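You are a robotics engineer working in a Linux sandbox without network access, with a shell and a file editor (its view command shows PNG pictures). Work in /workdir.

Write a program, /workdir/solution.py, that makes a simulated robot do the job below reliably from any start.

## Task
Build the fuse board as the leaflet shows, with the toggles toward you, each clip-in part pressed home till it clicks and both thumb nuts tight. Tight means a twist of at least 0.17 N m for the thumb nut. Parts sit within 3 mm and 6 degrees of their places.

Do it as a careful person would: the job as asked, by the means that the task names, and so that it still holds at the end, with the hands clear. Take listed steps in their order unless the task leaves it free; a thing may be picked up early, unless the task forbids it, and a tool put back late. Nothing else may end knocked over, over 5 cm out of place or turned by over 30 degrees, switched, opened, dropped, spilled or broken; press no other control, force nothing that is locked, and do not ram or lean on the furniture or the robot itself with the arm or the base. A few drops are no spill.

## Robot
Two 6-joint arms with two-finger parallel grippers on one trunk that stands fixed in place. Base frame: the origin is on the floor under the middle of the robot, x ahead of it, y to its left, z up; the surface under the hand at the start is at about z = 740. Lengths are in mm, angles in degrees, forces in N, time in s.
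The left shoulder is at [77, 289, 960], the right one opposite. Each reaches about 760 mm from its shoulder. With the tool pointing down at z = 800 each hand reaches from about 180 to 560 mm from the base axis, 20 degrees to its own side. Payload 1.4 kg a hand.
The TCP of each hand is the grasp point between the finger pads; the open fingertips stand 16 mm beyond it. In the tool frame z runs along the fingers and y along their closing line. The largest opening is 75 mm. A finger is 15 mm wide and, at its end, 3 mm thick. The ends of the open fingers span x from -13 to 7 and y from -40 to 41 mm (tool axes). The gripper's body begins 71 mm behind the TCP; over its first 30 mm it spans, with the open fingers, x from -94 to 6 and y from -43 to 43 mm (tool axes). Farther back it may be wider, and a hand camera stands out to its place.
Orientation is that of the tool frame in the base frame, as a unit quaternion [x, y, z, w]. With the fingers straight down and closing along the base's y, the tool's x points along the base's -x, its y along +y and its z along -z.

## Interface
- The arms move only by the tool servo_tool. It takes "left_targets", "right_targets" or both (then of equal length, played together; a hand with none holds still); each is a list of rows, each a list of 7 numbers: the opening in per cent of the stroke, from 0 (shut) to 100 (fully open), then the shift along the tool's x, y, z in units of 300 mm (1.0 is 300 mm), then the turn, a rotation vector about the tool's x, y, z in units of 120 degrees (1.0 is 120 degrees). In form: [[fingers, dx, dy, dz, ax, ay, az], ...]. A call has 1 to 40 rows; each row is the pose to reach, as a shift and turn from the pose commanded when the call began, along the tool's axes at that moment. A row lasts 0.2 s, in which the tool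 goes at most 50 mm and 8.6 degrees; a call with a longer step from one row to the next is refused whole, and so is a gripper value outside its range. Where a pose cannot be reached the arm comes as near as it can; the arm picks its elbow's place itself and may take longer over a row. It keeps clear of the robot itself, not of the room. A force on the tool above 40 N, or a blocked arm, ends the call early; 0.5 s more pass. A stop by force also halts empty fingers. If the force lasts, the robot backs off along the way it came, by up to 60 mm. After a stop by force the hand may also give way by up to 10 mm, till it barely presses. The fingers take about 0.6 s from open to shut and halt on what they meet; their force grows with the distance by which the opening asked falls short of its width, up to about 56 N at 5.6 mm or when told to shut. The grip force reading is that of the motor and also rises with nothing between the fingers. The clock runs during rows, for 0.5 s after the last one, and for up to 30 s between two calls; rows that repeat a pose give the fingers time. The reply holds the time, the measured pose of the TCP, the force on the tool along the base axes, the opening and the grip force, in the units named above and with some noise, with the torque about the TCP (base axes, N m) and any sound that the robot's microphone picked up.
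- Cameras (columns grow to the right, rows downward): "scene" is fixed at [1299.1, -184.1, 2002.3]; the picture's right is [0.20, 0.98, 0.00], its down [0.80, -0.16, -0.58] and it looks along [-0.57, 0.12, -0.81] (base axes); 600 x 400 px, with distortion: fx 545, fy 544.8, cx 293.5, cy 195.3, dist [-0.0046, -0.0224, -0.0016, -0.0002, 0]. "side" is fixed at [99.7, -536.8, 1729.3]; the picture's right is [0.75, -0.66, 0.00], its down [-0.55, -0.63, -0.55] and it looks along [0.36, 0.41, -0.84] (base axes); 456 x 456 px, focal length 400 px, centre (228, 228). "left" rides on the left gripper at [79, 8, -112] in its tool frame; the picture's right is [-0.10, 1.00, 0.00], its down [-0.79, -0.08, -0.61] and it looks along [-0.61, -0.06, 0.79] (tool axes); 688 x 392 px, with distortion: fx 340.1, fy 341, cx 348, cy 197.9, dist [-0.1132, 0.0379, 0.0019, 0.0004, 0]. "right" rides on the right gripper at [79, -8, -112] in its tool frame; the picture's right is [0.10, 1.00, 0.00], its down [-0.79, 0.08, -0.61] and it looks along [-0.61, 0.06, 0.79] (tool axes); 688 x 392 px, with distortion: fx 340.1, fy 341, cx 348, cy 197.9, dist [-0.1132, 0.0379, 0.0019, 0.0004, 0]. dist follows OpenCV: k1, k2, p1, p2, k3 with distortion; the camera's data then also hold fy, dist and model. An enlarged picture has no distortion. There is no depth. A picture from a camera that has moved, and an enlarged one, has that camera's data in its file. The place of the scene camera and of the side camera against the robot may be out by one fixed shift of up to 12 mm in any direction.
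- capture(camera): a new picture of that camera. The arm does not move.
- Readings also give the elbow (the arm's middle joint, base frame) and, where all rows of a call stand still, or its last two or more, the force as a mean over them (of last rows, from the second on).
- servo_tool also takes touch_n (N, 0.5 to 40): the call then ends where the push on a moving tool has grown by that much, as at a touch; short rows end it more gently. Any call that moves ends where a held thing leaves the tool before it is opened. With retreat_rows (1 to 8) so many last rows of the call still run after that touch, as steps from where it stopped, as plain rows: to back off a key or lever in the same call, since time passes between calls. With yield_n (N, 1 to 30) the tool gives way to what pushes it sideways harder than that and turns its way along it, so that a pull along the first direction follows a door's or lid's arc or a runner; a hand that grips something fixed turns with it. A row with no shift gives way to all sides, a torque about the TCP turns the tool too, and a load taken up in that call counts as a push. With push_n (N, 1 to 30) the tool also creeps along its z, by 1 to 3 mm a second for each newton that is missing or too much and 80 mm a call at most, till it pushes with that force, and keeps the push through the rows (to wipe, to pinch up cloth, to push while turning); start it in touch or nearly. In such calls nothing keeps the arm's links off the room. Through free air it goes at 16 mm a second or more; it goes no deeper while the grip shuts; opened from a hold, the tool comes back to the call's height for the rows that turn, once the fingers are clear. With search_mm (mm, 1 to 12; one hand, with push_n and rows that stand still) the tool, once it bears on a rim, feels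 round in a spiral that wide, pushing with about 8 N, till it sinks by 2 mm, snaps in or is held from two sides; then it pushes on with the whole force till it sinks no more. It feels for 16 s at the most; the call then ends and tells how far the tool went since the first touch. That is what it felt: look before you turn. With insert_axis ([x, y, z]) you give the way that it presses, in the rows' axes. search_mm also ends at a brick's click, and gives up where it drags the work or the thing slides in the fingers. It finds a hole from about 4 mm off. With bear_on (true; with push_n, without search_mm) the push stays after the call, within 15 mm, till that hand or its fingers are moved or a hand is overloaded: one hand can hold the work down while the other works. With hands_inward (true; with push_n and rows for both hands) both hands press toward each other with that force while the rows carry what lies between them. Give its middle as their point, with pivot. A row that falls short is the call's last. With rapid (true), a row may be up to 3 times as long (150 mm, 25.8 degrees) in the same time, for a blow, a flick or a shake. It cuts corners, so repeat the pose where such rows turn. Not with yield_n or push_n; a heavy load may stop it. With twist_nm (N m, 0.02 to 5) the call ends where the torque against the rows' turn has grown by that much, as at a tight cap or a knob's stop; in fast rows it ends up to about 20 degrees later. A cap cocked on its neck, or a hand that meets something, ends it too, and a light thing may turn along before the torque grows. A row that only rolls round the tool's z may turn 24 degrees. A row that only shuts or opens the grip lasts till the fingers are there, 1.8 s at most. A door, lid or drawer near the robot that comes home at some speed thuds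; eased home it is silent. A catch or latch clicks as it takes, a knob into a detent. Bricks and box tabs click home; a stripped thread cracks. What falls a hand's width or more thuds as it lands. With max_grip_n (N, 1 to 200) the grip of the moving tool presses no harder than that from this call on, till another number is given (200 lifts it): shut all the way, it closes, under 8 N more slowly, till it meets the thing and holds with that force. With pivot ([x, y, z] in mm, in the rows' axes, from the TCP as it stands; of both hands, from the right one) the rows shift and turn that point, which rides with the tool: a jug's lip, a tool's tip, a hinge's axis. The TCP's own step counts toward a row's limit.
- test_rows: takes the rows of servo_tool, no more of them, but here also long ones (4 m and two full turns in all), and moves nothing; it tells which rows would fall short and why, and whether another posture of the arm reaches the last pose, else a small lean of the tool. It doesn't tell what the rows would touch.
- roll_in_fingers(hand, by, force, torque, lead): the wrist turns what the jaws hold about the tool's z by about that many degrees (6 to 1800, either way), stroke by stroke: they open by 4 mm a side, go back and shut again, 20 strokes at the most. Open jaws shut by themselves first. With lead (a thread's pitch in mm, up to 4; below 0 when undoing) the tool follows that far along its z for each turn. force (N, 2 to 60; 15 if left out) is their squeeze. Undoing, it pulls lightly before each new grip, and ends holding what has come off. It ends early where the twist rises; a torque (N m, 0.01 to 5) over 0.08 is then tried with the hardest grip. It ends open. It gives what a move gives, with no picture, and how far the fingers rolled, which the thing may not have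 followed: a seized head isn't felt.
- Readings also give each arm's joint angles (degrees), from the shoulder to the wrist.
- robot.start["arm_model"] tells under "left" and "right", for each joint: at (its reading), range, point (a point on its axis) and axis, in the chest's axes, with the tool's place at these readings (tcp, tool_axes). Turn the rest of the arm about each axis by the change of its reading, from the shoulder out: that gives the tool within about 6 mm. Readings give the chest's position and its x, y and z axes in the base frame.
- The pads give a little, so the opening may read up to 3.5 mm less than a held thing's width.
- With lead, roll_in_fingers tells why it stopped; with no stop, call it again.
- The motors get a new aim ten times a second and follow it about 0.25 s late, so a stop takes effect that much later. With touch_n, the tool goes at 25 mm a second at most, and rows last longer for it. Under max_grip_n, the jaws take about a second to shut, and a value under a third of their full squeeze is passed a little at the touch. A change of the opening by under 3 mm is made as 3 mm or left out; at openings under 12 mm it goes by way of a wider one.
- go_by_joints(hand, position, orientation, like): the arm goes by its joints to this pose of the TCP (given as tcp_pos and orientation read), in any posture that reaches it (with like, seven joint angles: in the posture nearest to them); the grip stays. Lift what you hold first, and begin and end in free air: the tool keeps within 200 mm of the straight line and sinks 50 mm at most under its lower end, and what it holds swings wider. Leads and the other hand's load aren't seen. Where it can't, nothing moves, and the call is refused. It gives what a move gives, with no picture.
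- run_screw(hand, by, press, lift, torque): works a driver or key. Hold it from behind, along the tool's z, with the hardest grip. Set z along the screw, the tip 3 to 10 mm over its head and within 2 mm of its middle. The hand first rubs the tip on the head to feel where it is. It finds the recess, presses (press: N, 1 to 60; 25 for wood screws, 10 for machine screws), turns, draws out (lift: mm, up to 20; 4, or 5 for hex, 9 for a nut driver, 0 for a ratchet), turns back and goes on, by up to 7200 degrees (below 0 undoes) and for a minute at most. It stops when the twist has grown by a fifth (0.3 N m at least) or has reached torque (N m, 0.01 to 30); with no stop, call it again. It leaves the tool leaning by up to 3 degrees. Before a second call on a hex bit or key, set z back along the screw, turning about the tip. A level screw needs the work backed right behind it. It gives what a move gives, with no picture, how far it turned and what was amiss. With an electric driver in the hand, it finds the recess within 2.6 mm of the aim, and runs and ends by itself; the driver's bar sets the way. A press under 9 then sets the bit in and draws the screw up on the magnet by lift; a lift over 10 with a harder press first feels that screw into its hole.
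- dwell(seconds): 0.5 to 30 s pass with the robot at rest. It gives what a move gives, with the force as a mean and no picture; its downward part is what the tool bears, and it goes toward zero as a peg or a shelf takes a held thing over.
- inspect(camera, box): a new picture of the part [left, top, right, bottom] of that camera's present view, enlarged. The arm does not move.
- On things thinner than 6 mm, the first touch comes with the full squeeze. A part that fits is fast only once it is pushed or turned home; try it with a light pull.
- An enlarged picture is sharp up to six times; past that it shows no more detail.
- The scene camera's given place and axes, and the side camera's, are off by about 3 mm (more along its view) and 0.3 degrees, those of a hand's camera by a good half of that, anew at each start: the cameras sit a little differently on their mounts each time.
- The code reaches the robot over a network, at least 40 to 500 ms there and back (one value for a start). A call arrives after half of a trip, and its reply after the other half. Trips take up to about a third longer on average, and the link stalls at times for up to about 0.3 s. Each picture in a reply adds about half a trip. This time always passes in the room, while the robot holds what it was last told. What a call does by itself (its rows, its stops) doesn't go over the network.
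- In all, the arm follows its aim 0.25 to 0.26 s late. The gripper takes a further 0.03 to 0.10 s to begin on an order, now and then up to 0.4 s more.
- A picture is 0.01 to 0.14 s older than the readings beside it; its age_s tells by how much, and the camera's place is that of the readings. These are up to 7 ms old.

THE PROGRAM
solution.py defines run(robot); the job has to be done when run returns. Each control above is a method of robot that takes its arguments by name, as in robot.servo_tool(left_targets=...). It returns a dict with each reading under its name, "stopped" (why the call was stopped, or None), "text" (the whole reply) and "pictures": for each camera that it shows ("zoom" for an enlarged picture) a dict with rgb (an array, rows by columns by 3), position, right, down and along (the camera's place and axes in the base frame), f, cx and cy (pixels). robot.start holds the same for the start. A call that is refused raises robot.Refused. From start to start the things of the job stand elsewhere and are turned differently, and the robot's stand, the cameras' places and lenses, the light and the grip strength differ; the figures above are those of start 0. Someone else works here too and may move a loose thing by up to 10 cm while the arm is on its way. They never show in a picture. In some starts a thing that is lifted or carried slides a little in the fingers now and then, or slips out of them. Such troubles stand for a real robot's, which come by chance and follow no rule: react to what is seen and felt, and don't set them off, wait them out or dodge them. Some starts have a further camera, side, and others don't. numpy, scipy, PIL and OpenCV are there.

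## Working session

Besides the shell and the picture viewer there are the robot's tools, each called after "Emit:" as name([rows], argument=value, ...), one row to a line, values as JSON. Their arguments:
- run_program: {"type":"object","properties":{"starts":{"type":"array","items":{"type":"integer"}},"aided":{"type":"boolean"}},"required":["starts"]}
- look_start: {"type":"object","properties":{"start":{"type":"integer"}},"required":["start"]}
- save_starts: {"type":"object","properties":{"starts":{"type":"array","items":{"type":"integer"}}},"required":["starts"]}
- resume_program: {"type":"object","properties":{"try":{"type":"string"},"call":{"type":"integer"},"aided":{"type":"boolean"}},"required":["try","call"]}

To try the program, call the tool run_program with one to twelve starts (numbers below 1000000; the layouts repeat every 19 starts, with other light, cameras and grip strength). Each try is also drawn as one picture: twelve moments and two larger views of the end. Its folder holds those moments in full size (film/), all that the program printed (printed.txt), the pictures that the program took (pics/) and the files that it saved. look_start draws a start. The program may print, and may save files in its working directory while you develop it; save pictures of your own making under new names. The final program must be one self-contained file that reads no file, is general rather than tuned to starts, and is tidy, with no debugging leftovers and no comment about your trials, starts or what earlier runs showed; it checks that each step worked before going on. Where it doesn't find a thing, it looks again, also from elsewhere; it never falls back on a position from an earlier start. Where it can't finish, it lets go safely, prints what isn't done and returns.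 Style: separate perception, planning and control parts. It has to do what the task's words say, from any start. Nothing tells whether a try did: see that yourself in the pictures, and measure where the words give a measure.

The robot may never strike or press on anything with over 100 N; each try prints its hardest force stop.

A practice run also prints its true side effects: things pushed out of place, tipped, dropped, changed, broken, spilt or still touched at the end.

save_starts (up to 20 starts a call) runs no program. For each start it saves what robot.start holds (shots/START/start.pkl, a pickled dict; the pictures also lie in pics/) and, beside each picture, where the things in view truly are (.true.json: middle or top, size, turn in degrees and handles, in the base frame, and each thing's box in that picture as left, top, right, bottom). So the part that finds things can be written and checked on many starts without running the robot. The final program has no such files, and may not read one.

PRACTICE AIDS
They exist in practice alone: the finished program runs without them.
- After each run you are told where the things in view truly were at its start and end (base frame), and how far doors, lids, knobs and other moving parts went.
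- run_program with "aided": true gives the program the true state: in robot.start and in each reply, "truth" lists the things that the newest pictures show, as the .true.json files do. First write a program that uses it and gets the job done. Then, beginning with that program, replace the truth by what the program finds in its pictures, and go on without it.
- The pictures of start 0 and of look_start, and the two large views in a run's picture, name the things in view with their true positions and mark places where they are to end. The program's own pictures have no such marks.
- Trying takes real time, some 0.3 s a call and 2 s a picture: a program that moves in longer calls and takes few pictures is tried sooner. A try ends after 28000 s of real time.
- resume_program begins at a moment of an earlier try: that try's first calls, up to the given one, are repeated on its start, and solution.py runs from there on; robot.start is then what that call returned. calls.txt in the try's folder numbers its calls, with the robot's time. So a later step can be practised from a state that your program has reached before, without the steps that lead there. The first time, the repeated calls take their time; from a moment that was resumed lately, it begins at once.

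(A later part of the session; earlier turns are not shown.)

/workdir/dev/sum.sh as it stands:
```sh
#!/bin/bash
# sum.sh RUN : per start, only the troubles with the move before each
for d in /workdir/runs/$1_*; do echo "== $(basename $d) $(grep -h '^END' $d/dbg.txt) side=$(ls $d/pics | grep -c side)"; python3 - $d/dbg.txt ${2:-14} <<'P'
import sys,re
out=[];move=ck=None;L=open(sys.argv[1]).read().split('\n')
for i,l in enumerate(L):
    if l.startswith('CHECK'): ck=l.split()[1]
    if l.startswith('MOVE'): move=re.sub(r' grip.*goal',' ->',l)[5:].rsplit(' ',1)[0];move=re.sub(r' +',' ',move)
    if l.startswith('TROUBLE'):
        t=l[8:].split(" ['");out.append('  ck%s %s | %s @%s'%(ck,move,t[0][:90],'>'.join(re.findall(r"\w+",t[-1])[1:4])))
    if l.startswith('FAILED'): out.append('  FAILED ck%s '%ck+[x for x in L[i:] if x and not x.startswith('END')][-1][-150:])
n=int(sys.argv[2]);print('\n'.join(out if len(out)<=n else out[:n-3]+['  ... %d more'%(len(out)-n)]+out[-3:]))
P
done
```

Emit:
run_program(starts=[39,59,79,99,104,128,148,168], aided=true)

```text
start 39: the program ran to its end; ended at 3018 s after 1417 calls; force stops 0; side effects: none; picture: runs/052_start39/film.png
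truly, at the start (base frame, mm): fuse board hood middle [686.0, 352.0, 772.0], turned -112.0 degrees; red toggle main switch middle [397.0, -534.0, 758.0], turned 87.0 degrees; blue toggle safety switch middle [514.0, -577.0, 758.0], turned -135.0 degrees; green toggle breaker middle [477.0, -399.0, 776.0], turned -72.0 degrees; orange toggle breaker middle [572.0, -317.0, 776.0], turned -119.0 degrees; black toggle breaker middle [426.0, -461.0, 776.0], turned -100.0 degrees; black toggle breaker middle [610.0, -412.0, 776.0], turned -111.0 degrees; purple toggle breaker middle [440.0, -245.0, 776.0], turned -107.0 degrees; yellow toggle breaker middle [632.0, -518.0, 776.0], turned -55.0 degrees; end stop middle [636.0, -240.0, 745.0], turned -54.0 degrees; end stop middle [622.0, -26.0, 745.0], turned 179.0 degrees; blue terminal bar middle [299.0, -307.0, 747.0], turned -153.0 degrees; green terminal bar middle [379.0, -340.0, 747.0], turned -96.0 degrees; cable grommet middle [338.0, 10.0, 752.0], turned -111.0 degrees; cable grommet middle [525.0, 131.0, 752.0], turned -124.0 degrees; cable grommet middle [306.0, 328.0, 752.0], turned 102.0 degrees
truly, at the end (base frame, mm): fuse board hood middle [484.0, -49.0, 789.0], turned 90.0 degrees; red toggle main switch middle [485.0, 22.0, 796.0], turned -90.0 degrees; blue toggle safety switch middle [485.0, -14.0, 796.0], turned -90.0 degrees; green toggle breaker middle [485.0, -41.0, 796.0], turned -90.0 degrees; orange toggle breaker middle [485.0, -59.0, 796.0], turned -90.0 degrees; black toggle breaker middle [485.0, -77.0, 796.0], turned -90.0 degrees; black toggle breaker middle [485.0, -95.0, 796.0], turned -90.0 degrees; purple toggle breaker middle [485.0, -113.0, 796.0], turned -90.0 degrees;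 yellow toggle breaker middle [485.0, -131.0, 796.0], turned -90.0 degrees; end stop middle [485.0, -145.0, 777.0], turned -91.0 degrees; end stop middle [485.0, 46.0, 777.0], turned 90.0 degrees; blue terminal bar middle [413.0, -4.0, 769.0], turned -90.0 degrees; green terminal bar middle [413.0, -100.0, 769.0], turned 90.0 degrees; cable grommet middle [553.0, 10.0, 770.0], turned -61.0 degrees; cable grommet middle [553.0, -50.0, 770.0], turned 141.0 degrees; cable grommet middle [553.0, -110.0, 770.0], turned 170.0 degrees

start 59: the program ran to its end; ended at 2788 s after 1277 calls; force stops 0; side effects: none; picture: runs/052_start59/film.png
truly, at the start (base frame, mm): fuse board hood middle [706.0, 386.0, 772.0], turned 97.0 degrees; red toggle main switch middle [652.0, 97.0, 758.0], turned 155.0 degrees; blue toggle safety switch middle [484.0, -472.0, 758.0], turned 4.0 degrees; green toggle breaker middle [486.0, -313.0, 776.0], turned -80.0 degrees; orange toggle breaker middle [592.0, -176.0, 776.0], turned -83.0 degrees; black toggle breaker middle [467.0, -363.0, 776.0], turned -85.0 degrees; black toggle breaker middle [725.0, -295.0, 776.0], turned -86.0 degrees; purple toggle breaker middle [491.0, -271.0, 776.0], turned -92.0 degrees; yellow toggle breaker middle [653.0, -414.0, 776.0], turned -79.0 degrees; end stop middle [678.0, -143.0, 745.0], turned -32.0 degrees; end stop middle [280.0, 26.0, 745.0], turned -43.0 degrees; blue terminal bar middle [374.0, -200.0, 747.0], turned 30.0 degrees; green terminal bar middle [261.0, -153.0, 747.0], turned 94.0 degrees; cable grommet middle [375.0, 491.0, 752.0], turned -135.0 degrees; cable grommet middle [395.0, 226.0, 752.0], turned -20.0 degrees; cable grommet middle [335.0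, 109.0, 752.0], turned 86.0 degrees
truly, at the end (base frame, mm): fuse board hood middle [484.0, 51.0, 789.0], turned 90.0 degrees; red toggle main switch middle [485.0, 122.0, 796.0], turned -90.0 degrees; blue toggle safety switch middle [485.0, 86.0, 796.0], turned -90.0 degrees; green toggle breaker middle [485.0, 59.0, 796.0], turned -90.0 degrees; orange toggle breaker middle [485.0, 41.0, 796.0], turned -90.0 degrees; black toggle breaker middle [485.0, 23.0, 796.0], turned -90.0 degrees; black toggle breaker middle [485.0, 5.0, 796.0], turned -90.0 degrees; purple toggle breaker middle [485.0, -13.0, 796.0], turned -90.0 degrees; yellow toggle breaker middle [485.0, -31.0, 796.0], turned -90.0 degrees; end stop middle [485.0, -46.0, 777.0], turned -90.0 degrees; end stop middle [485.0, 146.0, 777.0], turned 90.0 degrees; blue terminal bar middle [413.0, 96.0, 769.0], turned 90.0 degrees; green terminal bar middle [413.0, 0.0, 769.0], turned -90.0 degrees; cable grommet middle [553.0, 110.0, 770.0], turned 180.0 degrees; cable grommet middle [553.0, -10.0, 770.0], turned -15.0 degrees; cable grommet middle [553.0, 50.0, 770.0], turned 120.0 degrees

start 79: the program ran to its end; ended at 3016 s after 1266 calls; force stops 0; side effects: none; picture: runs/052_start79/film.png
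truly, at the start (base frame, mm): fuse board hood middle [667.0, 325.0, 772.0], turned -90.0 degrees; red toggle main switch middle [776.0, -394.0, 758.0], turned 87.0 degrees; blue toggle safety switch middle [343.0, -337.0, 758.0], turned 36.0 degrees; green toggle breaker middle [466.0, -349.0, 776.0], turned -111.0 degrees; orange toggle breaker middle [546.0, -256.0, 776.0], turned -98.0 degrees; black toggle breaker middle [569.0, -346.0, 776.0], turned -85.0 degrees; black toggle breaker middle [670.0, -294.0, 776.0], turned -96.0 degrees; purple toggle breaker middle [426.0, -254.0, 776.0], turned -88.0 degrees; yellow toggle breaker middle [671.0, -418.0, 776.0], turned -59.0 degrees; end stop middle [407.0, -187.0, 745.0], turned 137.0 degrees; end stop middle [338.0, -80.0, 745.0], turned -32.0 degrees; blue terminal bar middle [558.0, -191.0, 747.0], turned 41.0 degrees; green terminal bar middle [351.0, -438.0, 747.0], turned -12.0 degrees; cable grommet middle [328.0, 17.0, 752.0], turned 27.0 degrees; cable grommet middle [374.0, 121.0, 752.0], turned -37.0 degrees; cable grommet middle [696.0, 119.0, 752.0], turned -158.0 degrees
truly, at the end (base frame, mm): fuse board hood middle [535.0, 0.0, 789.0], turned -90.0 degrees; red toggle main switch middle [535.0, 72.0, 796.0], turned -91.0 degrees; blue toggle safety switch middle [535.0, 36.0, 795.0], turned -91.0 degrees; green toggle breaker middle [535.0, 9.0, 796.0], turned -91.0 degrees; orange toggle breaker middle [535.0, -9.0, 796.0], turned -90.0 degrees; black toggle breaker middle [535.0, -27.0, 796.0], turned -90.0 degrees; black toggle breaker middle [535.0, -45.0, 796.0], turned -90.0 degrees; purple toggle breaker middle [535.0, -63.0, 796.0], turned -90.0 degrees; yellow toggle breaker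 middle [535.0, -81.0, 796.0], turned -90.0 degrees; end stop middle [535.0, 96.0, 777.0], turned -90.0 degrees; end stop middle [535.0, -96.0, 777.0], turned -90.0 degrees; blue terminal bar middle [463.0, 46.0, 769.0], turned 90.0 degrees; green terminal bar middle [463.0, -50.0, 769.0], turned 90.0 degrees; cable grommet middle [603.0, 0.0, 770.0], turned 64.0 degrees; cable grommet middle [603.0, 60.0, 770.0], turned -51.0 degrees; cable grommet middle [603.0, -60.0, 770.0], turned 34.0 degrees

start 99: the program ran to its end; ended at 2749 s after 1190 calls; force stops 0; side effects: none; picture: runs/052_start99/film.png
truly, at the start (base frame, mm): fuse board hood middle [749.0, 315.0, 772.0], turned 33.0 degrees; red toggle main switch middle [641.0, -168.0, 758.0], turned 17.0 degrees; blue toggle safety switch middle [656.0, -294.0, 776.0], turned -61.0 degrees; green toggle breaker middle [370.0, -322.0, 776.0], turned -86.0 degrees; orange toggle breaker middle [518.0, -306.0, 776.0], turned -87.0 degrees; black toggle breaker middle [460.0, -485.0, 776.0], turned -95.0 degrees; black toggle breaker middle [491.0, -410.0, 776.0], turned -60.0 degrees; purple toggle breaker middle [481.0, -348.0, 776.0], turned -90.0 degrees; yellow toggle breaker middle [724.0, -485.0, 776.0], turned -123.0 degrees; end stop middle [318.0, -55.0, 745.0], turned 178.0 degrees; end stop middle [624.0, -52.0, 745.0], turned 48.0 degrees; blue terminal bar middle [296.0, -142.0, 747.0], turned -12.0 degrees; green terminal bar middle [316.0, -429.0, 747.0], turned -92.0 degrees; cable grommet middle [289.0, 126.0, 752.0], turned -5.0 degrees; cable grommet middle [516.0, 171.0, 752.0], turned 49.0 degrees; cable grommet middle [444.0, 123.0, 752.0], turned -22.0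 degrees
truly, at the end (base frame, mm): fuse board hood middle [486.0, -50.0, 789.0], turned -90.0 degrees; red toggle main switch middle [485.0, 22.0, 796.0], turned -90.0 degrees; blue toggle safety switch middle [485.0, -14.0, 796.0], turned -90.0 degrees; green toggle breaker middle [485.0, -41.0, 796.0], turned -90.0 degrees; orange toggle breaker middle [485.0, -59.0, 796.0], turned -90.0 degrees; black toggle breaker middle [485.0, -77.0, 796.0], turned -90.0 degrees; black toggle breaker middle [485.0, -95.0, 796.0], turned -90.0 degrees; purple toggle breaker middle [485.0, -113.0, 796.0], turned -90.0 degrees; yellow toggle breaker middle [485.0, -131.0, 796.0], turned -90.0 degrees; end stop middle [485.0, 46.0, 777.0], turned 90.0 degrees; end stop middle [485.0, -146.0, 777.0], turned -90.0 degrees; blue terminal bar middle [413.0, -4.0, 769.0], turned 90.0 degrees; cable grommet middle [553.0, -50.0, 770.0], turned -42.0 degrees; cable grommet middle [553.0, 10.0, 770.0], turned 19.0 degrees; cable grommet middle [553.0, -110.0, 770.0], turned -15.0 degrees; thumb nut middle [549.0, -162.0, 815.0], turned 27.0 degrees

start 104: the program ran to its end; ended at 547 s after 271 calls; force stops 0; side effects: none; picture: runs/052_start104/film.png
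truly, at the start (base frame, mm): fuse board hood middle [767.0, 414.0, 772.0], turned 86.0 degrees; red toggle main switch middle [797.0, -389.0, 758.0], turned -46.0 degrees; blue toggle safety switch middle [422.0, -166.0, 758.0], turned 156.0 degrees; green toggle breaker middle [495.0, -315.0, 776.0], turned -88.0 degrees; orange toggle breaker middle [546.0, -200.0, 776.0], turned -114.0 degrees; black toggle breaker middle [533.0, -385.0, 776.0], turned -80.0 degrees; black toggle breaker middle [668.0, -276.0, 776.0], turned -77.0 degrees; purple toggle breaker middle [501.0, -279.0, 776.0], turned -89.0 degrees; yellow toggle breaker middle [662.0, -404.0, 776.0], turned -96.0 degrees; end stop middle [684.0, -206.0, 745.0], turned 171.0 degrees; end stop middle [290.0, -91.0, 745.0], turned -156.0 degrees; blue terminal bar middle [323.0, 44.0, 747.0], turned 68.0 degrees; green terminal bar middle [400.0, -332.0, 747.0], turned -60.0 degrees; cable grommet middle [317.0, 353.0, 752.0], turned 129.0 degrees; cable grommet middle [254.0, 242.0, 752.0], turned 130.0 degrees; cable grommet middle [680.0, 75.0, 752.0], turned 49.0 degrees
truly, at the end (base frame, mm): fuse board hood middle [767.0, 414.0, 772.0], turned 86.0 degrees; red toggle main switch middle [797.0, -389.0, 758.0], turned -46.0 degrees; blue toggle safety switch middle [422.0, -166.0, 758.0], turned 156.0 degrees; green toggle breaker middle [495.0, -315.0, 776.0], turned -88.0 degrees; orange toggle breaker middle [546.0, -200.0, 776.0], turned -114.0 degrees; black toggle breaker middle [533.0, -385.0, 776.0], turned -80.0 degrees; black toggle breaker middle [668.0, -276.0, 776.0], turned -77.0 degrees; purple toggle breaker middle [501.0, -279.0, 776.0], turned -89.0 degrees; yellow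 toggle breaker middle [662.0, -404.0, 776.0], turned -96.0 degrees; end stop middle [684.0, -206.0, 745.0], turned 171.0 degrees; end stop middle [290.0, -91.0, 745.0], turned -156.0 degrees; blue terminal bar middle [463.0, 96.0, 769.0], turned 90.0 degrees; green terminal bar middle [463.0, 0.0, 769.0], turned 90.0 degrees; cable grommet middle [603.0, 110.0, 770.0], turned 85.0 degrees; cable grommet middle [603.0, 50.0, 770.0], turned -164.0 degrees; cable grommet middle [689.0, 19.0, 752.0], turned 53.0 degrees

start 128: the program ran to its end; ended at 2934 s after 1392 calls; force stops 0; side effects: none; picture: runs/052_start128/film.png
truly, at the start (base frame, mm): fuse board hood middle [671.0, 312.0, 772.0], turned -10.0 degrees; red toggle main switch middle [580.0, -283.0, 758.0], turned -88.0 degrees; blue toggle safety switch middle [420.0, -555.0, 758.0], turned -53.0 degrees; green toggle breaker middle [502.0, -398.0, 776.0], turned -97.0 degrees; orange toggle breaker middle [521.0, -212.0, 776.0], turned -89.0 degrees; black toggle breaker middle [484.0, -441.0, 776.0], turned -93.0 degrees; black toggle breaker middle [604.0, -434.0, 776.0], turned -100.0 degrees; purple toggle breaker middle [470.0, -290.0, 776.0], turned -117.0 degrees; yellow toggle breaker middle [577.0, -492.0, 776.0], turned -85.0 degrees; end stop middle [301.0, -432.0, 745.0], turned 59.0 degrees; end stop middle [317.0, -139.0, 745.0], turned -136.0 degrees; blue terminal bar middle [803.0, -370.0, 747.0], turned 140.0 degrees; green terminal bar middle [387.0, -292.0, 747.0], turned -95.0 degrees; cable grommet middle [399.0, 303.0, 752.0], turned 0.0 degrees; cable grommet middle [436.0, 412.0, 752.0], turned -1.0 degrees; cable grommet middle [274.0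, 302.0, 752.0], turned 154.0 degrees
truly, at the end (base frame, mm): fuse board hood middle [484.0, -49.0, 789.0], turned -90.0 degrees; red toggle main switch middle [485.0, 22.0, 796.0], turned -90.0 degrees; blue toggle safety switch middle [485.0, -14.0, 796.0], turned -90.0 degrees; green toggle breaker middle [485.0, -41.0, 796.0], turned -90.0 degrees; orange toggle breaker middle [485.0, -59.0, 796.0], turned -90.0 degrees; black toggle breaker middle [485.0, -77.0, 796.0], turned -90.0 degrees; black toggle breaker middle [485.0, -95.0, 796.0], turned -90.0 degrees; purple toggle breaker middle [485.0, -113.0, 796.0], turned -90.0 degrees; yellow toggle breaker middle [485.0, -131.0, 796.0], turned -90.0 degrees; end stop middle [485.0, -146.0, 777.0], turned -90.0 degrees; end stop middle [485.0, 46.0, 777.0], turned -89.0 degrees; blue terminal bar middle [413.0, -4.0, 769.0], turned 90.0 degrees; green terminal bar middle [413.0, -100.0, 769.0], turned 90.0 degrees; cable grommet middle [553.0, -50.0, 770.0], turned -20.0 degrees; cable grommet middle [553.0, 10.0, 770.0], turned -64.0 degrees; cable grommet middle [553.0, -110.0, 770.0], turned 176.0 degrees

start 148: the program ran to its end; ended at 1069 s after 522 calls; force stops 0; side effects: none; picture: runs/052_start148/film.png
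truly, at the start (base frame, mm): fuse board hood middle [693.0, 321.0, 772.0], turned -71.0 degrees; red toggle main switch middle [438.0, -563.0, 758.0], turned -69.0 degrees; blue toggle safety switch middle [295.0, -403.0, 758.0], turned -110.0 degrees; green toggle breaker middle [574.0, -342.0, 776.0], turned -106.0 degrees; orange toggle breaker middle [549.0, -284.0, 776.0], turned -85.0 degrees; black toggle breaker middle [446.0, -441.0, 776.0], turned -105.0 degrees; black toggle breaker middle [681.0, -368.0, 776.0], turned -100.0 degrees; purple toggle breaker middle [447.0, -319.0, 776.0], turned -81.0 degrees; yellow toggle breaker middle [590.0, -488.0, 776.0], turned -85.0 degrees; end stop middle [357.0, -223.0, 745.0], turned -28.0 degrees; end stop middle [262.0, -300.0, 745.0], turned -68.0 degrees; blue terminal bar middle [330.0, -146.0, 747.0], turned -159.0 degrees; green terminal bar middle [785.0, -429.0, 747.0], turned 15.0 degrees; cable grommet middle [625.0, 59.0, 752.0], turned 144.0 degrees; cable grommet middle [241.0, 291.0, 752.0], turned -160.0 degrees; cable grommet middle [224.0, 431.0, 752.0], turned -155.0 degrees
truly, at the end (base frame, mm): fuse board hood middle [693.0, 321.0, 772.0], turned -71.0 degrees; red toggle main switch middle [438.0, -563.0, 758.0], turned -69.0 degrees; blue toggle safety switch middle [295.0, -403.0, 758.0], turned -110.0 degrees; green toggle breaker middle [560.0, -381.0, 749.0], turned 69.0 degrees; orange toggle breaker middle [549.0, -284.0, 776.0], turned -85.0 degrees; black toggle breaker middle [445.0, -441.0, 776.0], turned -105.0 degrees; black toggle breaker middle [681.0, -368.0, 776.0], turned -100.0 degrees; purple toggle breaker middle [447.0, -319.0, 776.0], turned -81.0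 degrees; yellow toggle breaker middle [288.0, 157.0, 776.0], turned -30.0 degrees; end stop middle [357.0, -223.0, 745.0], turned -28.0 degrees; end stop middle [262.0, -300.0, 745.0], turned -68.0 degrees; blue terminal bar middle [413.0, -4.0, 769.0], turned -90.0 degrees; green terminal bar middle [356.0, 253.0, 752.0], turned 60.0 degrees; cable grommet middle [625.0, 59.0, 752.0], turned 144.0 degrees; cable grommet middle [241.0, 291.0, 752.0], turned -160.0 degrees; cable grommet middle [224.0, 431.0, 752.0], turned -155.0 degrees

start 168: the program ran to its end; ended at 1886 s after 781 calls; force stops 0; side effects: none; picture: runs/052_start168/film.png
truly, at the start (base frame, mm): fuse board hood middle [778.0, 214.0, 772.0], turned 161.0 degrees; red toggle main switch middle [650.0, -128.0, 758.0], turned -56.0 degrees; blue toggle safety switch middle [633.0, -361.0, 758.0], turned -150.0 degrees; green toggle breaker middle [369.0, -387.0, 776.0], turned -89.0 degrees; orange toggle breaker middle [547.0, -271.0, 776.0], turned -80.0 degrees; black toggle breaker middle [415.0, -513.0, 776.0], turned -83.0 degrees; black toggle breaker middle [587.0, -452.0, 776.0], turned -99.0 degrees; purple toggle breaker middle [472.0, -361.0, 776.0], turned -74.0 degrees; yellow toggle breaker middle [583.0, -554.0, 776.0], turned -64.0 degrees; end stop middle [339.0, -29.0, 745.0], turned -171.0 degrees; end stop middle [662.0, 40.0, 745.0], turned -108.0 degrees; blue terminal bar middle [703.0, -496.0, 747.0], turned 116.0 degrees; green terminal bar middle [397.0, -596.0, 747.0], turned 60.0 degrees; cable grommet middle [352.0, -210.0, 752.0], turned -30.0 degrees; cable grommet middle [425.0, 438.0, 752.0], turned 126.0 degrees; cable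 grommet middle [217.0, 98.0, 752.0], turned 150.0 degrees
truly, at the end (base frame, mm): fuse board hood middle [778.0, 214.0, 772.0], turned 161.0 degrees; red toggle main switch middle [650.0, -128.0, 758.0], turned -56.0 degrees; blue toggle safety switch middle [324.0, 143.0, 758.0], turned -117.0 degrees; green toggle breaker middle [369.0, -387.0, 776.0], turned -89.0 degrees; orange toggle breaker middle [547.0, -271.0, 776.0], turned -80.0 degrees; black toggle breaker middle [415.0, -513.0, 776.0], turned -83.0 degrees; black toggle breaker middle [358.0, -313.0, 776.0], turned -90.0 degrees; purple toggle breaker middle [472.0, -361.0, 776.0], turned -74.0 degrees; yellow toggle breaker middle [581.0, -554.0, 776.0], turned -64.0 degrees; end stop middle [339.0, -29.0, 745.0], turned -171.0 degrees; end stop middle [662.0, 40.0, 745.0], turned -108.0 degrees; blue terminal bar middle [413.0, -54.0, 769.0], turned 90.0 degrees; green terminal bar middle [416.0, -147.0, 773.0], turned 80.0 degrees; cable grommet middle [352.0, -210.0, 752.0], turned -30.0 degrees; cable grommet middle [425.0, 438.0, 752.0], turned 126.0 degrees; cable grommet middle [217.0, 98.0, 752.0], turned 150.0 degrees
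```

```bash
cd /workdir; cp -r src /tmp/src_ctx10a; dev/sum.sh 052 20 | cut -c1-230; for d in runs/052_*; do echo $d $(grep -c "snap" $d/dbg.txt) $(grep -h "tighten\|nut seen" $d/dbg.txt | tr -s ' ' | cut -c1-40 | tr '\n' ';'); done
```

```text
== 052_start104 END rss 386 cpu 245 side=2
  ck75 grommet left drag 37.3 at [679. 75.] -> [668.8 134.3 740. ] | the grommet is not where it was @carry_out>drag>approach
  ck91 grommet left drag 37.3 at [679. 75.] -> [668.8 134.3 740. ] | no way to move it was found @
  ck91 grommet left drag 37.3 at [679. 75.] -> [668.8 134.3 740. ] | no way to move it was found @
  ck91 grommet left drag 37.3 at [679. 75.] -> [668.8 134.3 740. ] | no way to move it was found @
  ck91 grommet left drag 37.3 at [679. 75.] -> [668.8 134.3 740. ] | no way to move it was found @pursue>attempt
  ck271 grommet left seat 6.4 at [253. 242.] -> [602.4 49.6 757. ] | no way to move it was found @
  ck271 grommet left seat 6.4 at [253. 242.] -> [602.4 49.6 757. ] | no way to move it was found @
  ck271 grommet left seat 6.4 at [253. 242.] -> [602.4 49.6 757. ] | no way to move it was found @
  ck271 grommet left seat 6.4 at [253. 242.] -> [602.4 49.6 757. ] | no way to move it was found @
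  ck271 grommet left seat 6.4 at [253. 242.] -> [602.4 49.6 757. ] | no way to move it was found @
  ck271 grommet left seat 6.4 at [253. 242.] -> [602.4 49.6 757. ] | no way to move it was found @
  ck271 grommet left seat 6.4 at [253. 242.] -> [602.4 49.6 757. ] | no way to move it was found @
  ck271 grommet left seat 6.4 at [253. 242.] -> [602.4 49.6 757. ] | no way to move it was found @
  ck271 grommet left seat 6.4 at [253. 242.] -> [602.4 49.6 757. ] | no way to move it was found @
  ck271 grommet left seat 6.4 at [253. 242.] -> [602.4 49.6 757. ] | no way to move it was found @
  FAILED ck271 <run_path>.Trouble: no way to move it was found
== 052_start128 END rss 420 cpu 279 side=2
  ck264 green terminal bar left seat 5.4 at [382. -80.] -> [ 412.2 -101. 757.1] | the green terminal bar did not click @carry_out>clip_in
  ck1317 clear cover left seat 4.5 at [462. 261.] -> [484.3 -51. 807. ] | the clear cover does not sit in the fingers as it should @carry_out>clip_in>enter
== 052_start148 END rss 376 cpu 164 side=2
  ck127 blue terminal bar right seat 0.9 at [340. -3.] -> [412.6 -5.5 756.9] | the blue terminal bar did not click @carry_out>clip_in
  ck182 green terminal bar right drag 37.5 at [ 784. -431.] -> [ 766. -393.3 747. ] | the right hand cannot reach a pose @carry_out>drag>reach
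  ck192 green terminal bar right drag 36.3 at [ 780. -416.] -> [ 751.9 -426.5 740.1] | the green terminal bar did not follow the fingers @carry_out>drag
  ck244 green terminal bar right drag 38.0 at [ 763. -422.] -> [ 740.4 -441.4 740.1] | the green terminal bar is not where it was @carry_out>drag>approach
  ck280 green terminal bar right drag 34.7 at [ 763. -422.] -> [ 685.3 -467.3 740.1] | the green terminal bar did not follow the fingers @carry_out>drag
  ck301 yellow breaker right set down 2.2 at [ 588. -490.] -> [288.7 154.3 740. ] | the yellow breaker lies otherwise than was thought @carry_out>take>approach
  ck305 green terminal bar right set down 9.2 at [ 762. -419.] -> [279.1 -69.4 740. ] | the right hand cannot reach a pose @carry_out>take>reach
  ck336 green terminal bar right drag 32.3 at [ 767. -415.] -> [ 638.1 -491.3 740.6] | the green terminal bar is not to be found @carry_out>drag>search
  ck359 green terminal bar right set down 13.5 at [ 762. -418.] -> [279.1 -69.4 740. ] | the right hand cannot reach a pose @carry_out>take>reach
  ck448 green terminal bar right seat 4.8 at [ 656. -442.] -> [ 412.3 -101.5 757. ] | the green terminal bar did not click @carry_out>clip_in
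  ck481 green terminal bar right seat 5.8 at [410. -97.] -> [ 412.3 -101.5 757. ] | the green terminal bar did not click @carry_out>clip_in
  FAILED ck501 <run_path>.Lost: the green terminal bar is not where it was
== 052_start168 END rss 399 cpu 765 side=2
  ck243 green terminal bar left seat 3.6 at [381. -82.] -> [ 412.1 -151.5 756.9] | the green terminal bar has slipped from the fingers @carry_out>clip_in>enter
  ck243 green terminal bar left seat 3.6 at [381. -82.] -> [ 412.1 -151.5 756.9] | the green terminal bar is not to be found @search
  ck265 green terminal bar left seat 3.6 at [381. -82.] -> [ 412.1 -151.5 756.9] | no way to move it was found @
  ck324 green terminal bar left seat 3.6 at [381. -82.] -> [ 412.1 -151.5 756.9] | no way to move it was found @
  ck382 green terminal bar left seat 3.6 at [381. -82.] -> [ 412.1 -151.5 756.9] | no way to move it was found @
  ck442 green terminal bar left seat 3.6 at [381. -82.] -> [ 412.1 -151.5 756.9] | no way to move it was found @
  ck493 green terminal bar left seat 3.6 at [381. -82.] -> [ 412.1 -151.5 756.9] | no way to move it was found @
  ck552 green terminal bar left seat 3.6 at [381. -82.] -> [ 412.1 -151.5 756.9] | no way to move it was found @
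  ck604 green terminal bar left seat 3.6 at [381. -82.] -> [ 412.1 -151.5 756.9] | no way to move it was found @
  ck663 green terminal bar left seat 3.6 at [381. -82.] -> [ 412.1 -151.5 756.9] | no way to move it was found @
  FAILED ck722 <run_path>.Trouble: no way to move it was found
== 052_start39 END rss 426 cpu 323 side=2
  ck769 yellow breaker right set down 5.3 at [ 632. -517.] -> [ 323.9 -543.1 740. ] | the yellow breaker does not sit in the fingers as it should @carry_out>set_down>look_at_held
  ck835 end stop right set down 8.8 at [ 639. -244.] -> [ 292. -323.7 744.9] | the end stop lies otherwise than was thought @carry_out>take>approach
  ck1047 thumb nut right seat 6.4 at [493. 185.] -> [ 548.9 -161. 808.9] | the thumb nut lies otherwise than was thought @carry_out>take>approach
  ck1054 thumb nut left set down 6.7 at [507. 186.] -> [310. 254.4 740.1] | the thumb nut lies otherwise than was thought @carry_out>take>approach
  ck1061 thumb nut right seat 4.7 at [309. 255.] -> [ 548.9 -161. 808.9] | the thumb nut lies otherwise than was thought @carry_out>take>approach
  ck1097 thumb nut right seat 6.1 at [313. 263.] -> [ 548.9 -161. 808.9] | the thumb nut did not catch its thread @carry_out>screw_on>start_nut
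  ck1120 thumb nut right seat 4.1 at [ 552. -162.] -> [ 548.9 -161. 808.9] | the thumb nut did not catch its thread @carry_out>screw_on>start_nut
  ck1346 clear cover right seat 3.6 at [317. 226.] -> [484.7 -49.1 806.9] | the clear cover does not sit in the fingers as it should @carry_out>clip_in>enter
== 052_start59 END rss 410 cpu 287 side=2
  ck588 black breaker right seat 5.0 at [ 465. -363.] -> [484.2 23.4 758.5] | the black breaker cannot be brought to its seat with this grip @carry_out>clip_in>enter
  ck637 black breaker right set down 6.8 at [ 724. -295.] -> [ 463.5 -373.5 740. ] | the black breaker has slipped from the fingers @carry_out>take>lift
  ck661 black breaker right set down 7.5 at [ 724. -296.] -> [ 393.5 -373.5 740. ] | the black breaker has slipped from the fingers @carry_out>take>lift
  ck686 black breaker right seat 4.1 at [ 465. -371.] -> [484.2 5.4 758.5] | the black breaker lies otherwise than was thought @carry_out>take>approach
  ck925 hood left drag 24.4 at [648. 464.] -> [559. 455.4 739.6] | stopped in row 5 (left hand): the arm was blocked (hand on something outside); the command @carry_out>drag>move
  ck1000 hood left seat 1.5 at [561. 460.] -> [484.3 50.4 757. ] | the hood has slipped from the fingers @carry_out>take>lift
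  ck1091 thumb nut left seat 3.5 at [432. 324.] -> [420.5 162.5 809. ] | the left arm fell short @carry_out>screw_on>take_again
  ck1132 thumb nut left seat 7.8 at [255. 375.] -> [548.1 -61.8 808.9] | the left arm fell short @carry_out>screw_on>take_again
  ck1206 clear cover left seat 3.2 at [ 284. -199.] -> [484.3 50.4 807. ] | the clear cover does not sit in the fingers as it should @carry_out>clip_in>enter
  ck1221 clear cover left set down 4.5 at [481. 47.] -> [317.2 360.4 740. ] | the clear cover has slipped from the fingers @carry_out>set_down>hover_over
== 052_start79 END rss 417 cpu 240 side=2
  ck105 blue terminal bar left seat 3.3 at [338. 1.] -> [463.4 46. 756.7] | the blue terminal bar did not click @carry_out>clip_in
  ck1042 thumb nut right seat 5.9 at [270. -13.] -> [ 599.2 -112.1 809.1] | the thumb nut lies otherwise than was thought @carry_out>take>approach
  ck1202 clear cover left seat 4.9 at [446. 504.] -> [535.3 -0.1 806.9] | the clear cover does not sit in the fingers as it should @carry_out>clip_in>enter
== 052_start99 END rss 410 cpu 212 side=2
  ck686 yellow breaker right set down 5.3 at [ 722. -486.] -> [ 462.5 -509.4 740. ] | the yellow breaker lies otherwise than was thought @carry_out>take>approach
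  ck690 yellow breaker right set down 5.4 at [ 723. -485.] -> [ 497.5 -439.4 740. ] | the yellow breaker is not where it was @carry_out>take>approach
runs/052_start104 4
runs/052_start128 16 tighten 0.49; nut seen [-0. 0.2 -0.3] 0.7912996690412; tighten 0.27; tighten 0.29; tighten 0.34; nut seen [ 0.2 -0.7 -0.2] 0.72939237556;
runs/052_start148 1
runs/052_start168 1
runs/052_start39 16 tighten 0.35; nut seen [ 1.7 -0.3 2.1] 0.781740486212; tighten 0.18; tighten 0.22; tighten 0.33; nut seen [-1.9 -0.2 -3.5] 0.69420217877;
runs/052_start59 16
runs/052_start79 16 tighten 0.41; nut seen [-1. -0.3 2.4] 0.8231610077437; tighten 0.56; nut seen [0.7 1.4 0.9] 0.66078694994846;
runs/052_start99 16 tighten 0.49; nut seen [-1.1 0.4 1.1] 0.7843550311864; tighten 0.42; nut seen [0. 0.2 1.3] 0.797025040860413;
```

```bash
cd /workdir; cat dev/log.sh; awk '/CHECKPOINT 1091/,/CHECKPOINT 1150/' runs/052_start59/dbg.txt | cut -c1-260 | head -60
```

```text
#!/bin/bash
# log.sh RUN [from] : condensed debug log
grep -v "refit\|register\|settle\|CHECK\|  grip \|match\|reach \[" /workdir/runs/$1*/dbg.txt -h | cut -c1-${3:-150} | tail -n +${2:-1}
CHECKPOINT 1091 t 2370.3
    stroke 210
    register [-0.2 -0.3 -0.3  0.3  0.   0.2] v257
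    refit [ 1.4  0.3 -2.3  0.1  0.1 -0.1] None
    measured [ 1.3  0.8 56.9  0.4 -0.3 -0. ]
    at [ 0.6  1.3 15.1  0.   0.1  0.1] [1.4, 0.5, 2.1] [ 11.  30. 103.  45.  83. 112.]
    register [-0.6  0.2  0.4  0.1 -0.   0. ] v261
    refit [ 0.  -0.   0.   0.1  0.1 -0. ] None
    measured [-0.   1.9 14.3  0.3  0.1  0.2]
    settle 2 [ 0.2 -0.7 -0.  -0.1  0.  -0.3]
    register [-0.2  0.2  0.3  0.1  0.  -0. ] v263
    refit [ 0.  -0.  -0.   0.   0.  -0.1] None
    measured [-0.2  1.2 12.9  0.1  0.1  0.3]
    at [-0.4 -1.4  6.  -0.2  0.2  0.1] [0.6, 0.9, 8.2] 
    at [ -1.9  -0.6   5.9   0.9  -0.1 155.3] [-0.1, 0.3, -7.0] 
    anchor [-0.1, 0.3, -7.0] clicks 8
    again 0.02 22.4 [0.8, 0.4, -2.2] 814.5
    grip left (39,) 38.6 0.0
    grip left (0, 25) 24.1 24.8
    again 0.05 24.1 [4.2, -2.1, -0.3] 814.3
      said[1120] left hand out of reach, approached as far as the arm can: row 1 (row 1: the arm can't take that pose from this posture; short by 0.0 mm and 3.0 degrees)
TROUBLE the left arm fell short ['attempt', 'carry_out', 'screw_on', 'take_again', 'grip', 'send']
    anchor [0.1, 0.8, 1.4] clicks 8
CHECKPOINT 1122 t 2449.2
CHECKPOINT 1122 t 2449.2
STEP 17 thumb nut
MOVE thumb nut left seat 7.8 at [255. 375.] grip [ 7.1  0.  19.9] [-0.7  0.  -0.7] [ 0.7  0.  -0.7] 24 goal [548.1 -61.8 808.9] 7s
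    anchor [-0.5, 0.2, -2.8] clicks 8
    settle 1 [-0.1 -0.  -1.4 -0.1 -0.2  0.1]
    reach [-1.1  0.1 -0.3 -0.1 -0.1 -0.1] q [  5.  17. 154.   7. 135.  86.]
    grip left (0, 25) 23.8 25.4
    refit [-1.3 -0.1 -1.2  0.2  0.1 -0.1] None
CHECKPOINT 1132 t 2478.6
    stroke 50
    register [-0.1 -0.2  0.7  0.   0.1 -0. ] v267
    refit [ 1.9  0.3 -3.4  0.1  0.1  0. ] None
    measured [ 1.2 -3.7 28.8 -0.1  0.  -0.4]
    settle 2 [-1.6 -0.7 -1.3  0.1 -0.2  0. ]
    register [ 0.  -0.5  0.   0.   0.   0. ] v271
    refit [ 0.  -0.1 -0.   0.   0.1  0. ] None
    measured [ 2.   0.6 32.1  0.3 -0.  -0.2]
    at [-1.7  0.9 11.5  0.   0.   0.3] [-0.1, -0.1, 2.7] [ 42.  66.  43.  37. 121.  38.]
    register [ 1.5 -0.3 -0.3  0.   0.2  0. ] v273
    refit [-0.2  0.5 -0.  -0.3  0.   0.4] None
    measured [-1.6  0.4 10.9  0.   0.4  0.3]
    settle 2 [-9.3 -1.8 -6.7  0.3 -0.5 -0.7]
    register [ 0.3 -0.1 -0.2 -0.   0.   0. ] v275
    refit [-0.  -0.3 -0.1  0.2  0.2 -0.3] None
    measured [ 2.7  1.9 25.5  0.6 -1.   0.3]
    settle 2 [ 1.6 -0.1  2.6 -0.   0.2  0.3]
    register [-0.3  0.3 -0.2  0.1 -0.  -0. ] v277
    refit [-0.3  0.4 -0.1 -0.2  0.2  0.2] None
    measured [-0.5  1.1 11.2 -0.4  0.5 -0.2]
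    at [-0.2 -1.1  6.3 -0.   0.3  0.1] [5.6, -5.5, 4.3] 
    at [  1.1   1.1   7.8   0.6  -0.5 -44.7] [-1.1, 0.6, -9.6] 
    anchor [-1.1, 0.6, -9.6] clicks 8
    again 0.01 22.4 [1.5, -1.5, -3.5] 815.4
    grip left (39,) 38.6 0.1
    grip left (0, 25) 22.8 25.4
    again 0.12 22.4 [0.8, -0.7, -6.7] 812.0
```

```bash
cd /workdir; sed -n 1,260p src/60_planning.py
```

```text
# ======================================================================================
# Planning: room, routes and viewpoints
# ======================================================================================

FINGER_GAP = 6          # between each open finger and the part
ROUTE_ROOM = 22
TABLE_FRICTION = .7


def gaps(points, obstacles, limit):
    """How far points are from some placed shapes, up to a limit."""
    flat = points.reshape(-1, 3)
    result = np.full(len(flat), float(limit))
    low, high = flat.min(0, initial=1e4), flat.max(0, initial=-1e4)
    for shape, frame in obstacles:
        corners = apply(frame, shape.corners)
        start, end = corners.min(0) - limit, corners.max(0) + limit
        if np.all(start < high) and np.all(end > low):
            near = np.nonzero(flat[:, 2] < end[2])[0]
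            for axis in (1, 0):
                near = near[(flat[near, axis] > start[axis]) & (flat[near, axis] < end[axis])]
            result[near] = np.minimum(result[near], shape.gaps(apply(inverse(frame), flat[near]), limit))
    return result.reshape(points.shape[:-1])


def clearances(arm, postures, openings, obstacles, limit, load=None):
    """The room round an arm in each of some postures, with each of its openings and any points that it carries."""
    result = np.zeros(len(postures))
    openings = np.broadcast_to(openings, (len(postures), np.shape(openings)[-1]))
    for start in range(0, len(postures), 100):
        chunk = slice(start, start + 100)
        frames = arm.model.frames(postures[chunk])
        points = [hand_points(frames[:, 6], column) for column in openings[chunk].T]
        room = [HAND_ROOM] * len(points) + [np.full(len(skin), 8) for _, skin in LINK_POINTS]
        points += [apply(frames[:, index], skin) for index, skin in LINK_POINTS]
        if load is not None:
            points, room = points + [apply(frames[:, 6], load)], room + [np.zeros(len(load))]
        points = np.concatenate(points, 1)
        result[chunk] = (np.minimum(gaps(points, obstacles + arm.keep_out, limit + 8), 3 * (points[..., 2] - TABLE - 1.2)) - np.concatenate(room)).min(1)
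    return np.minimum(result, limit)


def posture_costs(arm, postures):
    """Postures near a joint's limit cost more, those beyond it without end."""
    margins = arm.model.margins(postures)
    return np.where(margins.min(-1) > 2.5, np.sum(np.clip(1 - margins / [14, 14, 14, 14, 14, 14], 0, 1) ** 2, -1) * 2
                    + np.clip(1 - (postures[..., 2] - 25) / 45, 0, 1) ** 2 * 4, np.inf)


def failure_costs(arm, tools):
    """Tool poses like those at which a move has just failed cost more."""
    marks = np.diag([30, 0, -30])
    distances = [np.sum((apply(tools, marks) - apply(failed, marks)) ** 2, (-2, -1)) for failed in arm.failures]
    return 4 * np.sum(np.exp(-np.array(distances) / 600), 0)


def boxed(things, margin):
    """Boxes round some placed shapes, with a margin."""
    return [(Shape([box(DARK, *zip(shape.low - margin, shape.high + margin))]), frame) for shape, frame in things]


def plan_route(arm, start, goal, opening, obstacles, load=None):
    """Postures that lead from one posture to another with room to spare."""
    def room_along(path):
        dense = np.vstack([np.linspace(a, b, int(np.abs(b - a).max() / 3) + 2) for a, b in zip(path, path[1:])])
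        away = [np.abs(dense - end).max(1) for end in (start, goal)]
        needed = np.minimum(ROUTE_ROOM, np.minimum(*(room - 3 + .7 * far for room, far in zip(ends, away))))
        return np.min(clearances(arm, dense, [opening], obstacles, ROUTE_ROOM, load) - needed)

    def raised(posture, height):
        return arm.model.solve(shift(height * Z) @ arm.model.tool(posture))

    ends = clearances(arm, np.array([start, goal]), [opening], obstacles, ROUTE_ROOM, load)
    paths = [[]] + [[raised(start, height), raised(goal, height)] for height in (30, 70, 120)]
    paths += [[start + lift, goal + lift] for lift in np.outer((8, 16, 28), [0, -1, .3, .3, 0, 0])]
    random = np.random.default_rng(0)
    for spread in np.linspace(8, 35, 60):
        detour = random.normal(size=6) * spread - [0, spread, 0, 0, 0, 0]
        paths.append([start + share * (goal - start) + detour for share in random.uniform((0, .6), (.4, 1))])
    best, most = None, -12
    for path in paths:
        if all(arm.model.margins(via).min() > 1 for via in path):
            room = room_along([start, *path, goal])
            if room > most:
                best, most = path, room
            if room >= 0:
                break
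    if best is None:
        raise Trouble(f'the {arm.name} arm finds no free way')
    return [*best, goal]


def plan_approach(arm, tool, opening, obstacles, ways=None, load=None):
    """A pose in the clear from which a straight move leads to a tool pose: along the tool, from above, or between."""
    ways = unit(np.linspace(-tool[:3, 2], Z, 4)) if ways is None else ways
    lengths = np.arange(8, 121, 8)
    starts = pose(tool[:3, :3], tool[:3, 3] + lengths[:, None, None] * ways).reshape(-1, 4, 4)
    postures = arm.model.solve(starts)
    costs, room = posture_costs(arm, postures), np.zeros(len(starts))
    room[np.isfinite(costs)] = clearances(arm, postures[np.isfinite(costs)], [opening], obstacles, 16, load)
    costs, room = costs.reshape(len(lengths), -1), room.reshape(len(lengths), -1)
    tightest = np.minimum.accumulate(np.minimum(room, 6)) if load is None else 6
    costs = np.maximum.accumulate(costs) + 3 * (1 - tightest / 6) ** 2 + 6 * (1 - room / 16) + np.abs(lengths - 40)[:, None] / 50
    if not np.isfinite(costs).any():
        raise Trouble(f'the {arm.name} hand has no straight way in')
    return starts[np.argmin(costs + np.arange(len(ways)) * .1)]


def plan_viewpoint(arm, target, distance, obstacles, avoid=(), load=None):
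    """A posture from which the hand's camera has a free sight of a point, from a side not yet used."""
    toward = heading(target[:2] - (60, 300 * arm.side))
    yaws, leans, stretches = (grid.ravel() for grid in np.meshgrid(np.arange(-100, 101, 20), np.arange(-24, 49, 12), (1, 1.2, 1.5, 1.9, 2.4)))
    turns = pointing_down(toward + yaws, leans)
    eye, sight = CAMERA_MOUNTS[arm.side][:3, 3], rot_y(-22) @ Z
    tools = pose(turns, target - (turns @ (eye + np.outer(distance * stretches, sight))[..., None])[..., 0])
    postures = arm.model.solve(tools)
    costs = posture_costs(arm, postures) + 3 * (stretches - 1) + (leans / 30) ** 2 + norm(postures - arm.joints) / 80
    eyes = tools[:, :3, 3] + turns @ eye
    for used in avoid:
        costs += 6 * np.clip(1 - angle_between(eyes - target, used - target) / 45, 0, 1)
    best = np.isfinite(costs)
    room = clearances(arm, postures[best], [arm.opening], obstacles, 30, load)
    lines = target + np.linspace(.1, 1, 30)[:, None, None] * (eyes[best] - target)
    hidden = gaps(lines, obstacles, 5).min(0) < 4
    costs = costs[best] + 4 * hidden + np.where(room > 18, (30 - room) / 12, np.inf)
    if not np.isfinite(costs).any():
        raise Trouble(f'the {arm.name} camera has no viewpoint')
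    return postures[best][costs.argmin()]


# ======================================================================================
# Planning: grips, and how a part gets to its seat
# ======================================================================================

PAD = np.array([(x, 0, z) for z in range(-3, 16, 2) for x in range(5, -24, -2) if x > -6.5 - (16 - z) * .84])


@dataclass
class Grips:
    """Tool poses in a part's frame, the widths that they hold and what speaks against each."""
    tools: np.ndarray
    widths: np.ndarray
    costs: np.ndarray

    def __getitem__(self, index):
        return Grips(self.tools[index], self.widths[index], self.costs[index])

    def for_pressing(self):
        """The same grips, dearer the more a push down on the part would turn it in the fingers."""
        levers = np.sum(apply(self.tools, [(-1, 0, 10)])[:, 0] * np.cross(self.tools[:, :3, 1], Z), 1)
        return Grips(self.tools, self.widths, self.costs + (levers / 7) ** 2)


@functools.cache
def grips_of(kind):
    turns = (rot_y(np.arange(0, 360, 7.5))[:, None] @ rot_z([0, 180])).reshape(-1, 3, 3)
    fingers = np.vstack([solid.skin(12) for solid in finger_solids(1, 0)])
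    found = []
    for faces in kind.faces:
        half = np.array(faces.half)
        spots = [np.linspace(-extent, extent, min(9, int(extent / 2) * 2 + 1)) * (extent > 3) for extent in half + [0, 1]]
        spots[1] = np.r_[spots[1], [-half[1] - 2.2, half[1] + 2.2] if half[1] < 7.5 else []]
        tools = pose(turns[:, None], [(u, 0, v) for u in spots[0] for v in spots[1]]).reshape(-1, 4, 4) @ shift(1, 0, -9)
        pads = apply(tools, PAD)[..., ::2]
        touching = np.prod(np.clip((half - np.abs(pads)) / 3, 0, 1), -1)
        areas = 4 * touching.sum(1) * max(1, 8 / half[0])
        axes = pose(np.c_[faces.along, faces.across, np.cross(faces.along, faces.across)], faces.centre)
        middles = np.einsum('nk,nkc->nc', touching, pads) / (touching.sum(1)[:, None] + 1e-9)
        levers = np.abs(middles - apply(inverse(axes), kind.shape.middle)[::2]) / np.maximum(half, 12)
        keep = areas > (13 if half[1] < 7.5 and kind.weight < 1 else 24)
        tools, costs = axes @ tools[keep], 60 / areas[keep] + levers[keep] ** 2 @ [1, .2]
        points = np.vstack([(fingers + [0, faces.width / 2 + 3, 0]) * [1, s, 1] for s in (1, -1)] + [HAND_POINTS[HAND_SIDES == 0]])
        room = np.concatenate([kind.hull.gaps(apply(chunk, points).reshape(-1, 3), 4).reshape(len(chunk), -1).min(1)
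                               for chunk in np.array_split(tools, 8)])
        found.append((tools[room > 2], np.full(np.sum(room > 2), faces.width), costs[room > 2]))
    return Grips(*map(np.concatenate, zip(*found)))


def reaching_costs(arm, tools):
    """The postures for some grips from above with fairly level fingers, and what each costs before obstacles are counted."""
    level = (np.abs(tools[..., 2, 1]) < .42) & (tools[..., 2, 2] < -.25)
    postures = np.full(level.shape + (6,), np.nan)
    postures[level] = arm.model.solve(tools[level])
    lowest = (tools[..., 2, :3] @ hand_shape(STROKE).corners[-8:].T).min(-1) + tools[..., 2, 3]
    costs = posture_costs(arm, postures) + 1.5 * (1 + tools[..., 2, 2]) + 30 * tools[..., 2, 1] ** 2 + (postures[..., 4] / 90 - 1) ** 2
    return postures, np.where(level & (lowest > TABLE + 8) & np.isfinite(costs), costs, np.inf)


def holding_costs(arm, grips, frames, obstacles):
    """What each grip costs an arm with the part at each of some poses. A grip already made may be a tighter fit."""
    tools = frames[:, None] @ grips.tools
    postures, costs = reaching_costs(arm, tools)
    able = np.isfinite(costs + grips.costs)
    lifted = posture_costs(arm, arm.model.solve(shift(20 * Z) @ tools[able]))
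    costs[able] += np.maximum(lifted - posture_costs(arm, postures[able]), 0) / 2 + failure_costs(arm, tools[able])
    able &= np.isfinite(costs)
    widths = np.broadcast_to(grips.widths, able.shape)[able]
    room = clearances(arm, postures[able], np.add.outer(widths, [-3, 2 * FINGER_GAP]), obstacles, 6)
    costs[able] += np.where(room > (-1 if arm.held else 1), 3 * (1 - room / 6) ** 2, np.inf)
    return costs + grips.costs


@dataclass
class Move:
    """Take a part with one arm and grip, then seat it, set it down or hand it to the other arm's grip; or drag it."""
    cost: float
    action: str
    arm: object
    grip: Grips
    start: np.ndarray
    goal: np.ndarray
    second_grip: Grips = None


class Options:
    """The grips with which one arm can hold a part at a pose, each with the best of the part's equal turns."""

    def __init__(self, arm, grips, frames, costs):
        self.arm, self.index = arm, np.nonzero(np.isfinite(costs.min(0)))[0]
        self.grips = Grips(grips.tools, grips.widths, costs.min(0))[self.index]
        self.frames = frames[costs.argmin(0)][self.index]

    @classmethod
    def at(cls, arm, kind, grips, frame, obstacles):
        return cls(arm, grips, frame @ kind.twins, holding_costs(arm, grips, frame @ kind.twins, obstacles))

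    @classmethod
    def held(cls, arm):
        return cls(arm, Grips(arm.hold[None], np.array([arm.width + 1]), np.zeros(1)), arm.held.frame[None], np.zeros((1, 1)))


def pressing_costs(arm, grips, frames):
    """A push costs more the farther the soft joints give under it."""
    postures = np.nan_to_num(arm.model.solve(frames[:, None] @ grips.tools))
    slopes = levers(arm.side, arm_frames(arm.side, postures), frames[:, None, :3, 3])
    return (norm(np.sum(slopes * slopes[..., 2:] / JOINT_STIFFNESS[:, None], -2)) / 5) ** 2


def seating_costs(arm, kind, grips, seat, obstacles):
    costs = holding_costs(arm, grips.for_pressing(), seat @ kind.twins, obstacles)
    if kind is NUT:
        return costs + 20 / np.maximum(np.sum(costs < costs.min(0) + 2, 0), 1)
    return costs + pressing_costs(arm, grips, seat @ kind.twins) * (kind is not HOOD)


def plan_direct(kind, taking, seat, obstacles):
    grips = taking.grips
    costs = seating_costs(taking.arm, kind, grips, seat, obstacles)
    if np.isfinite(costs).any():
        twin, best = np.unravel_index(costs.argmin(), costs.shape)
        return Move(costs[twin, best], 'seat', taking.arm, grips[best], taking.frames[best], seat @ kind.twins[twin])


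def plan_station(kind, taking, seating, stations, obstacles):
    """Set the part down where a grip that can seat it is to be had."""
    legs, bound = (taking, seating), np.zeros(len(stations))
    for leg in legs:
        some = leg.grips[np.argsort(leg.grips.costs)[::len(leg.grips.costs) // 150 + 1]]
```

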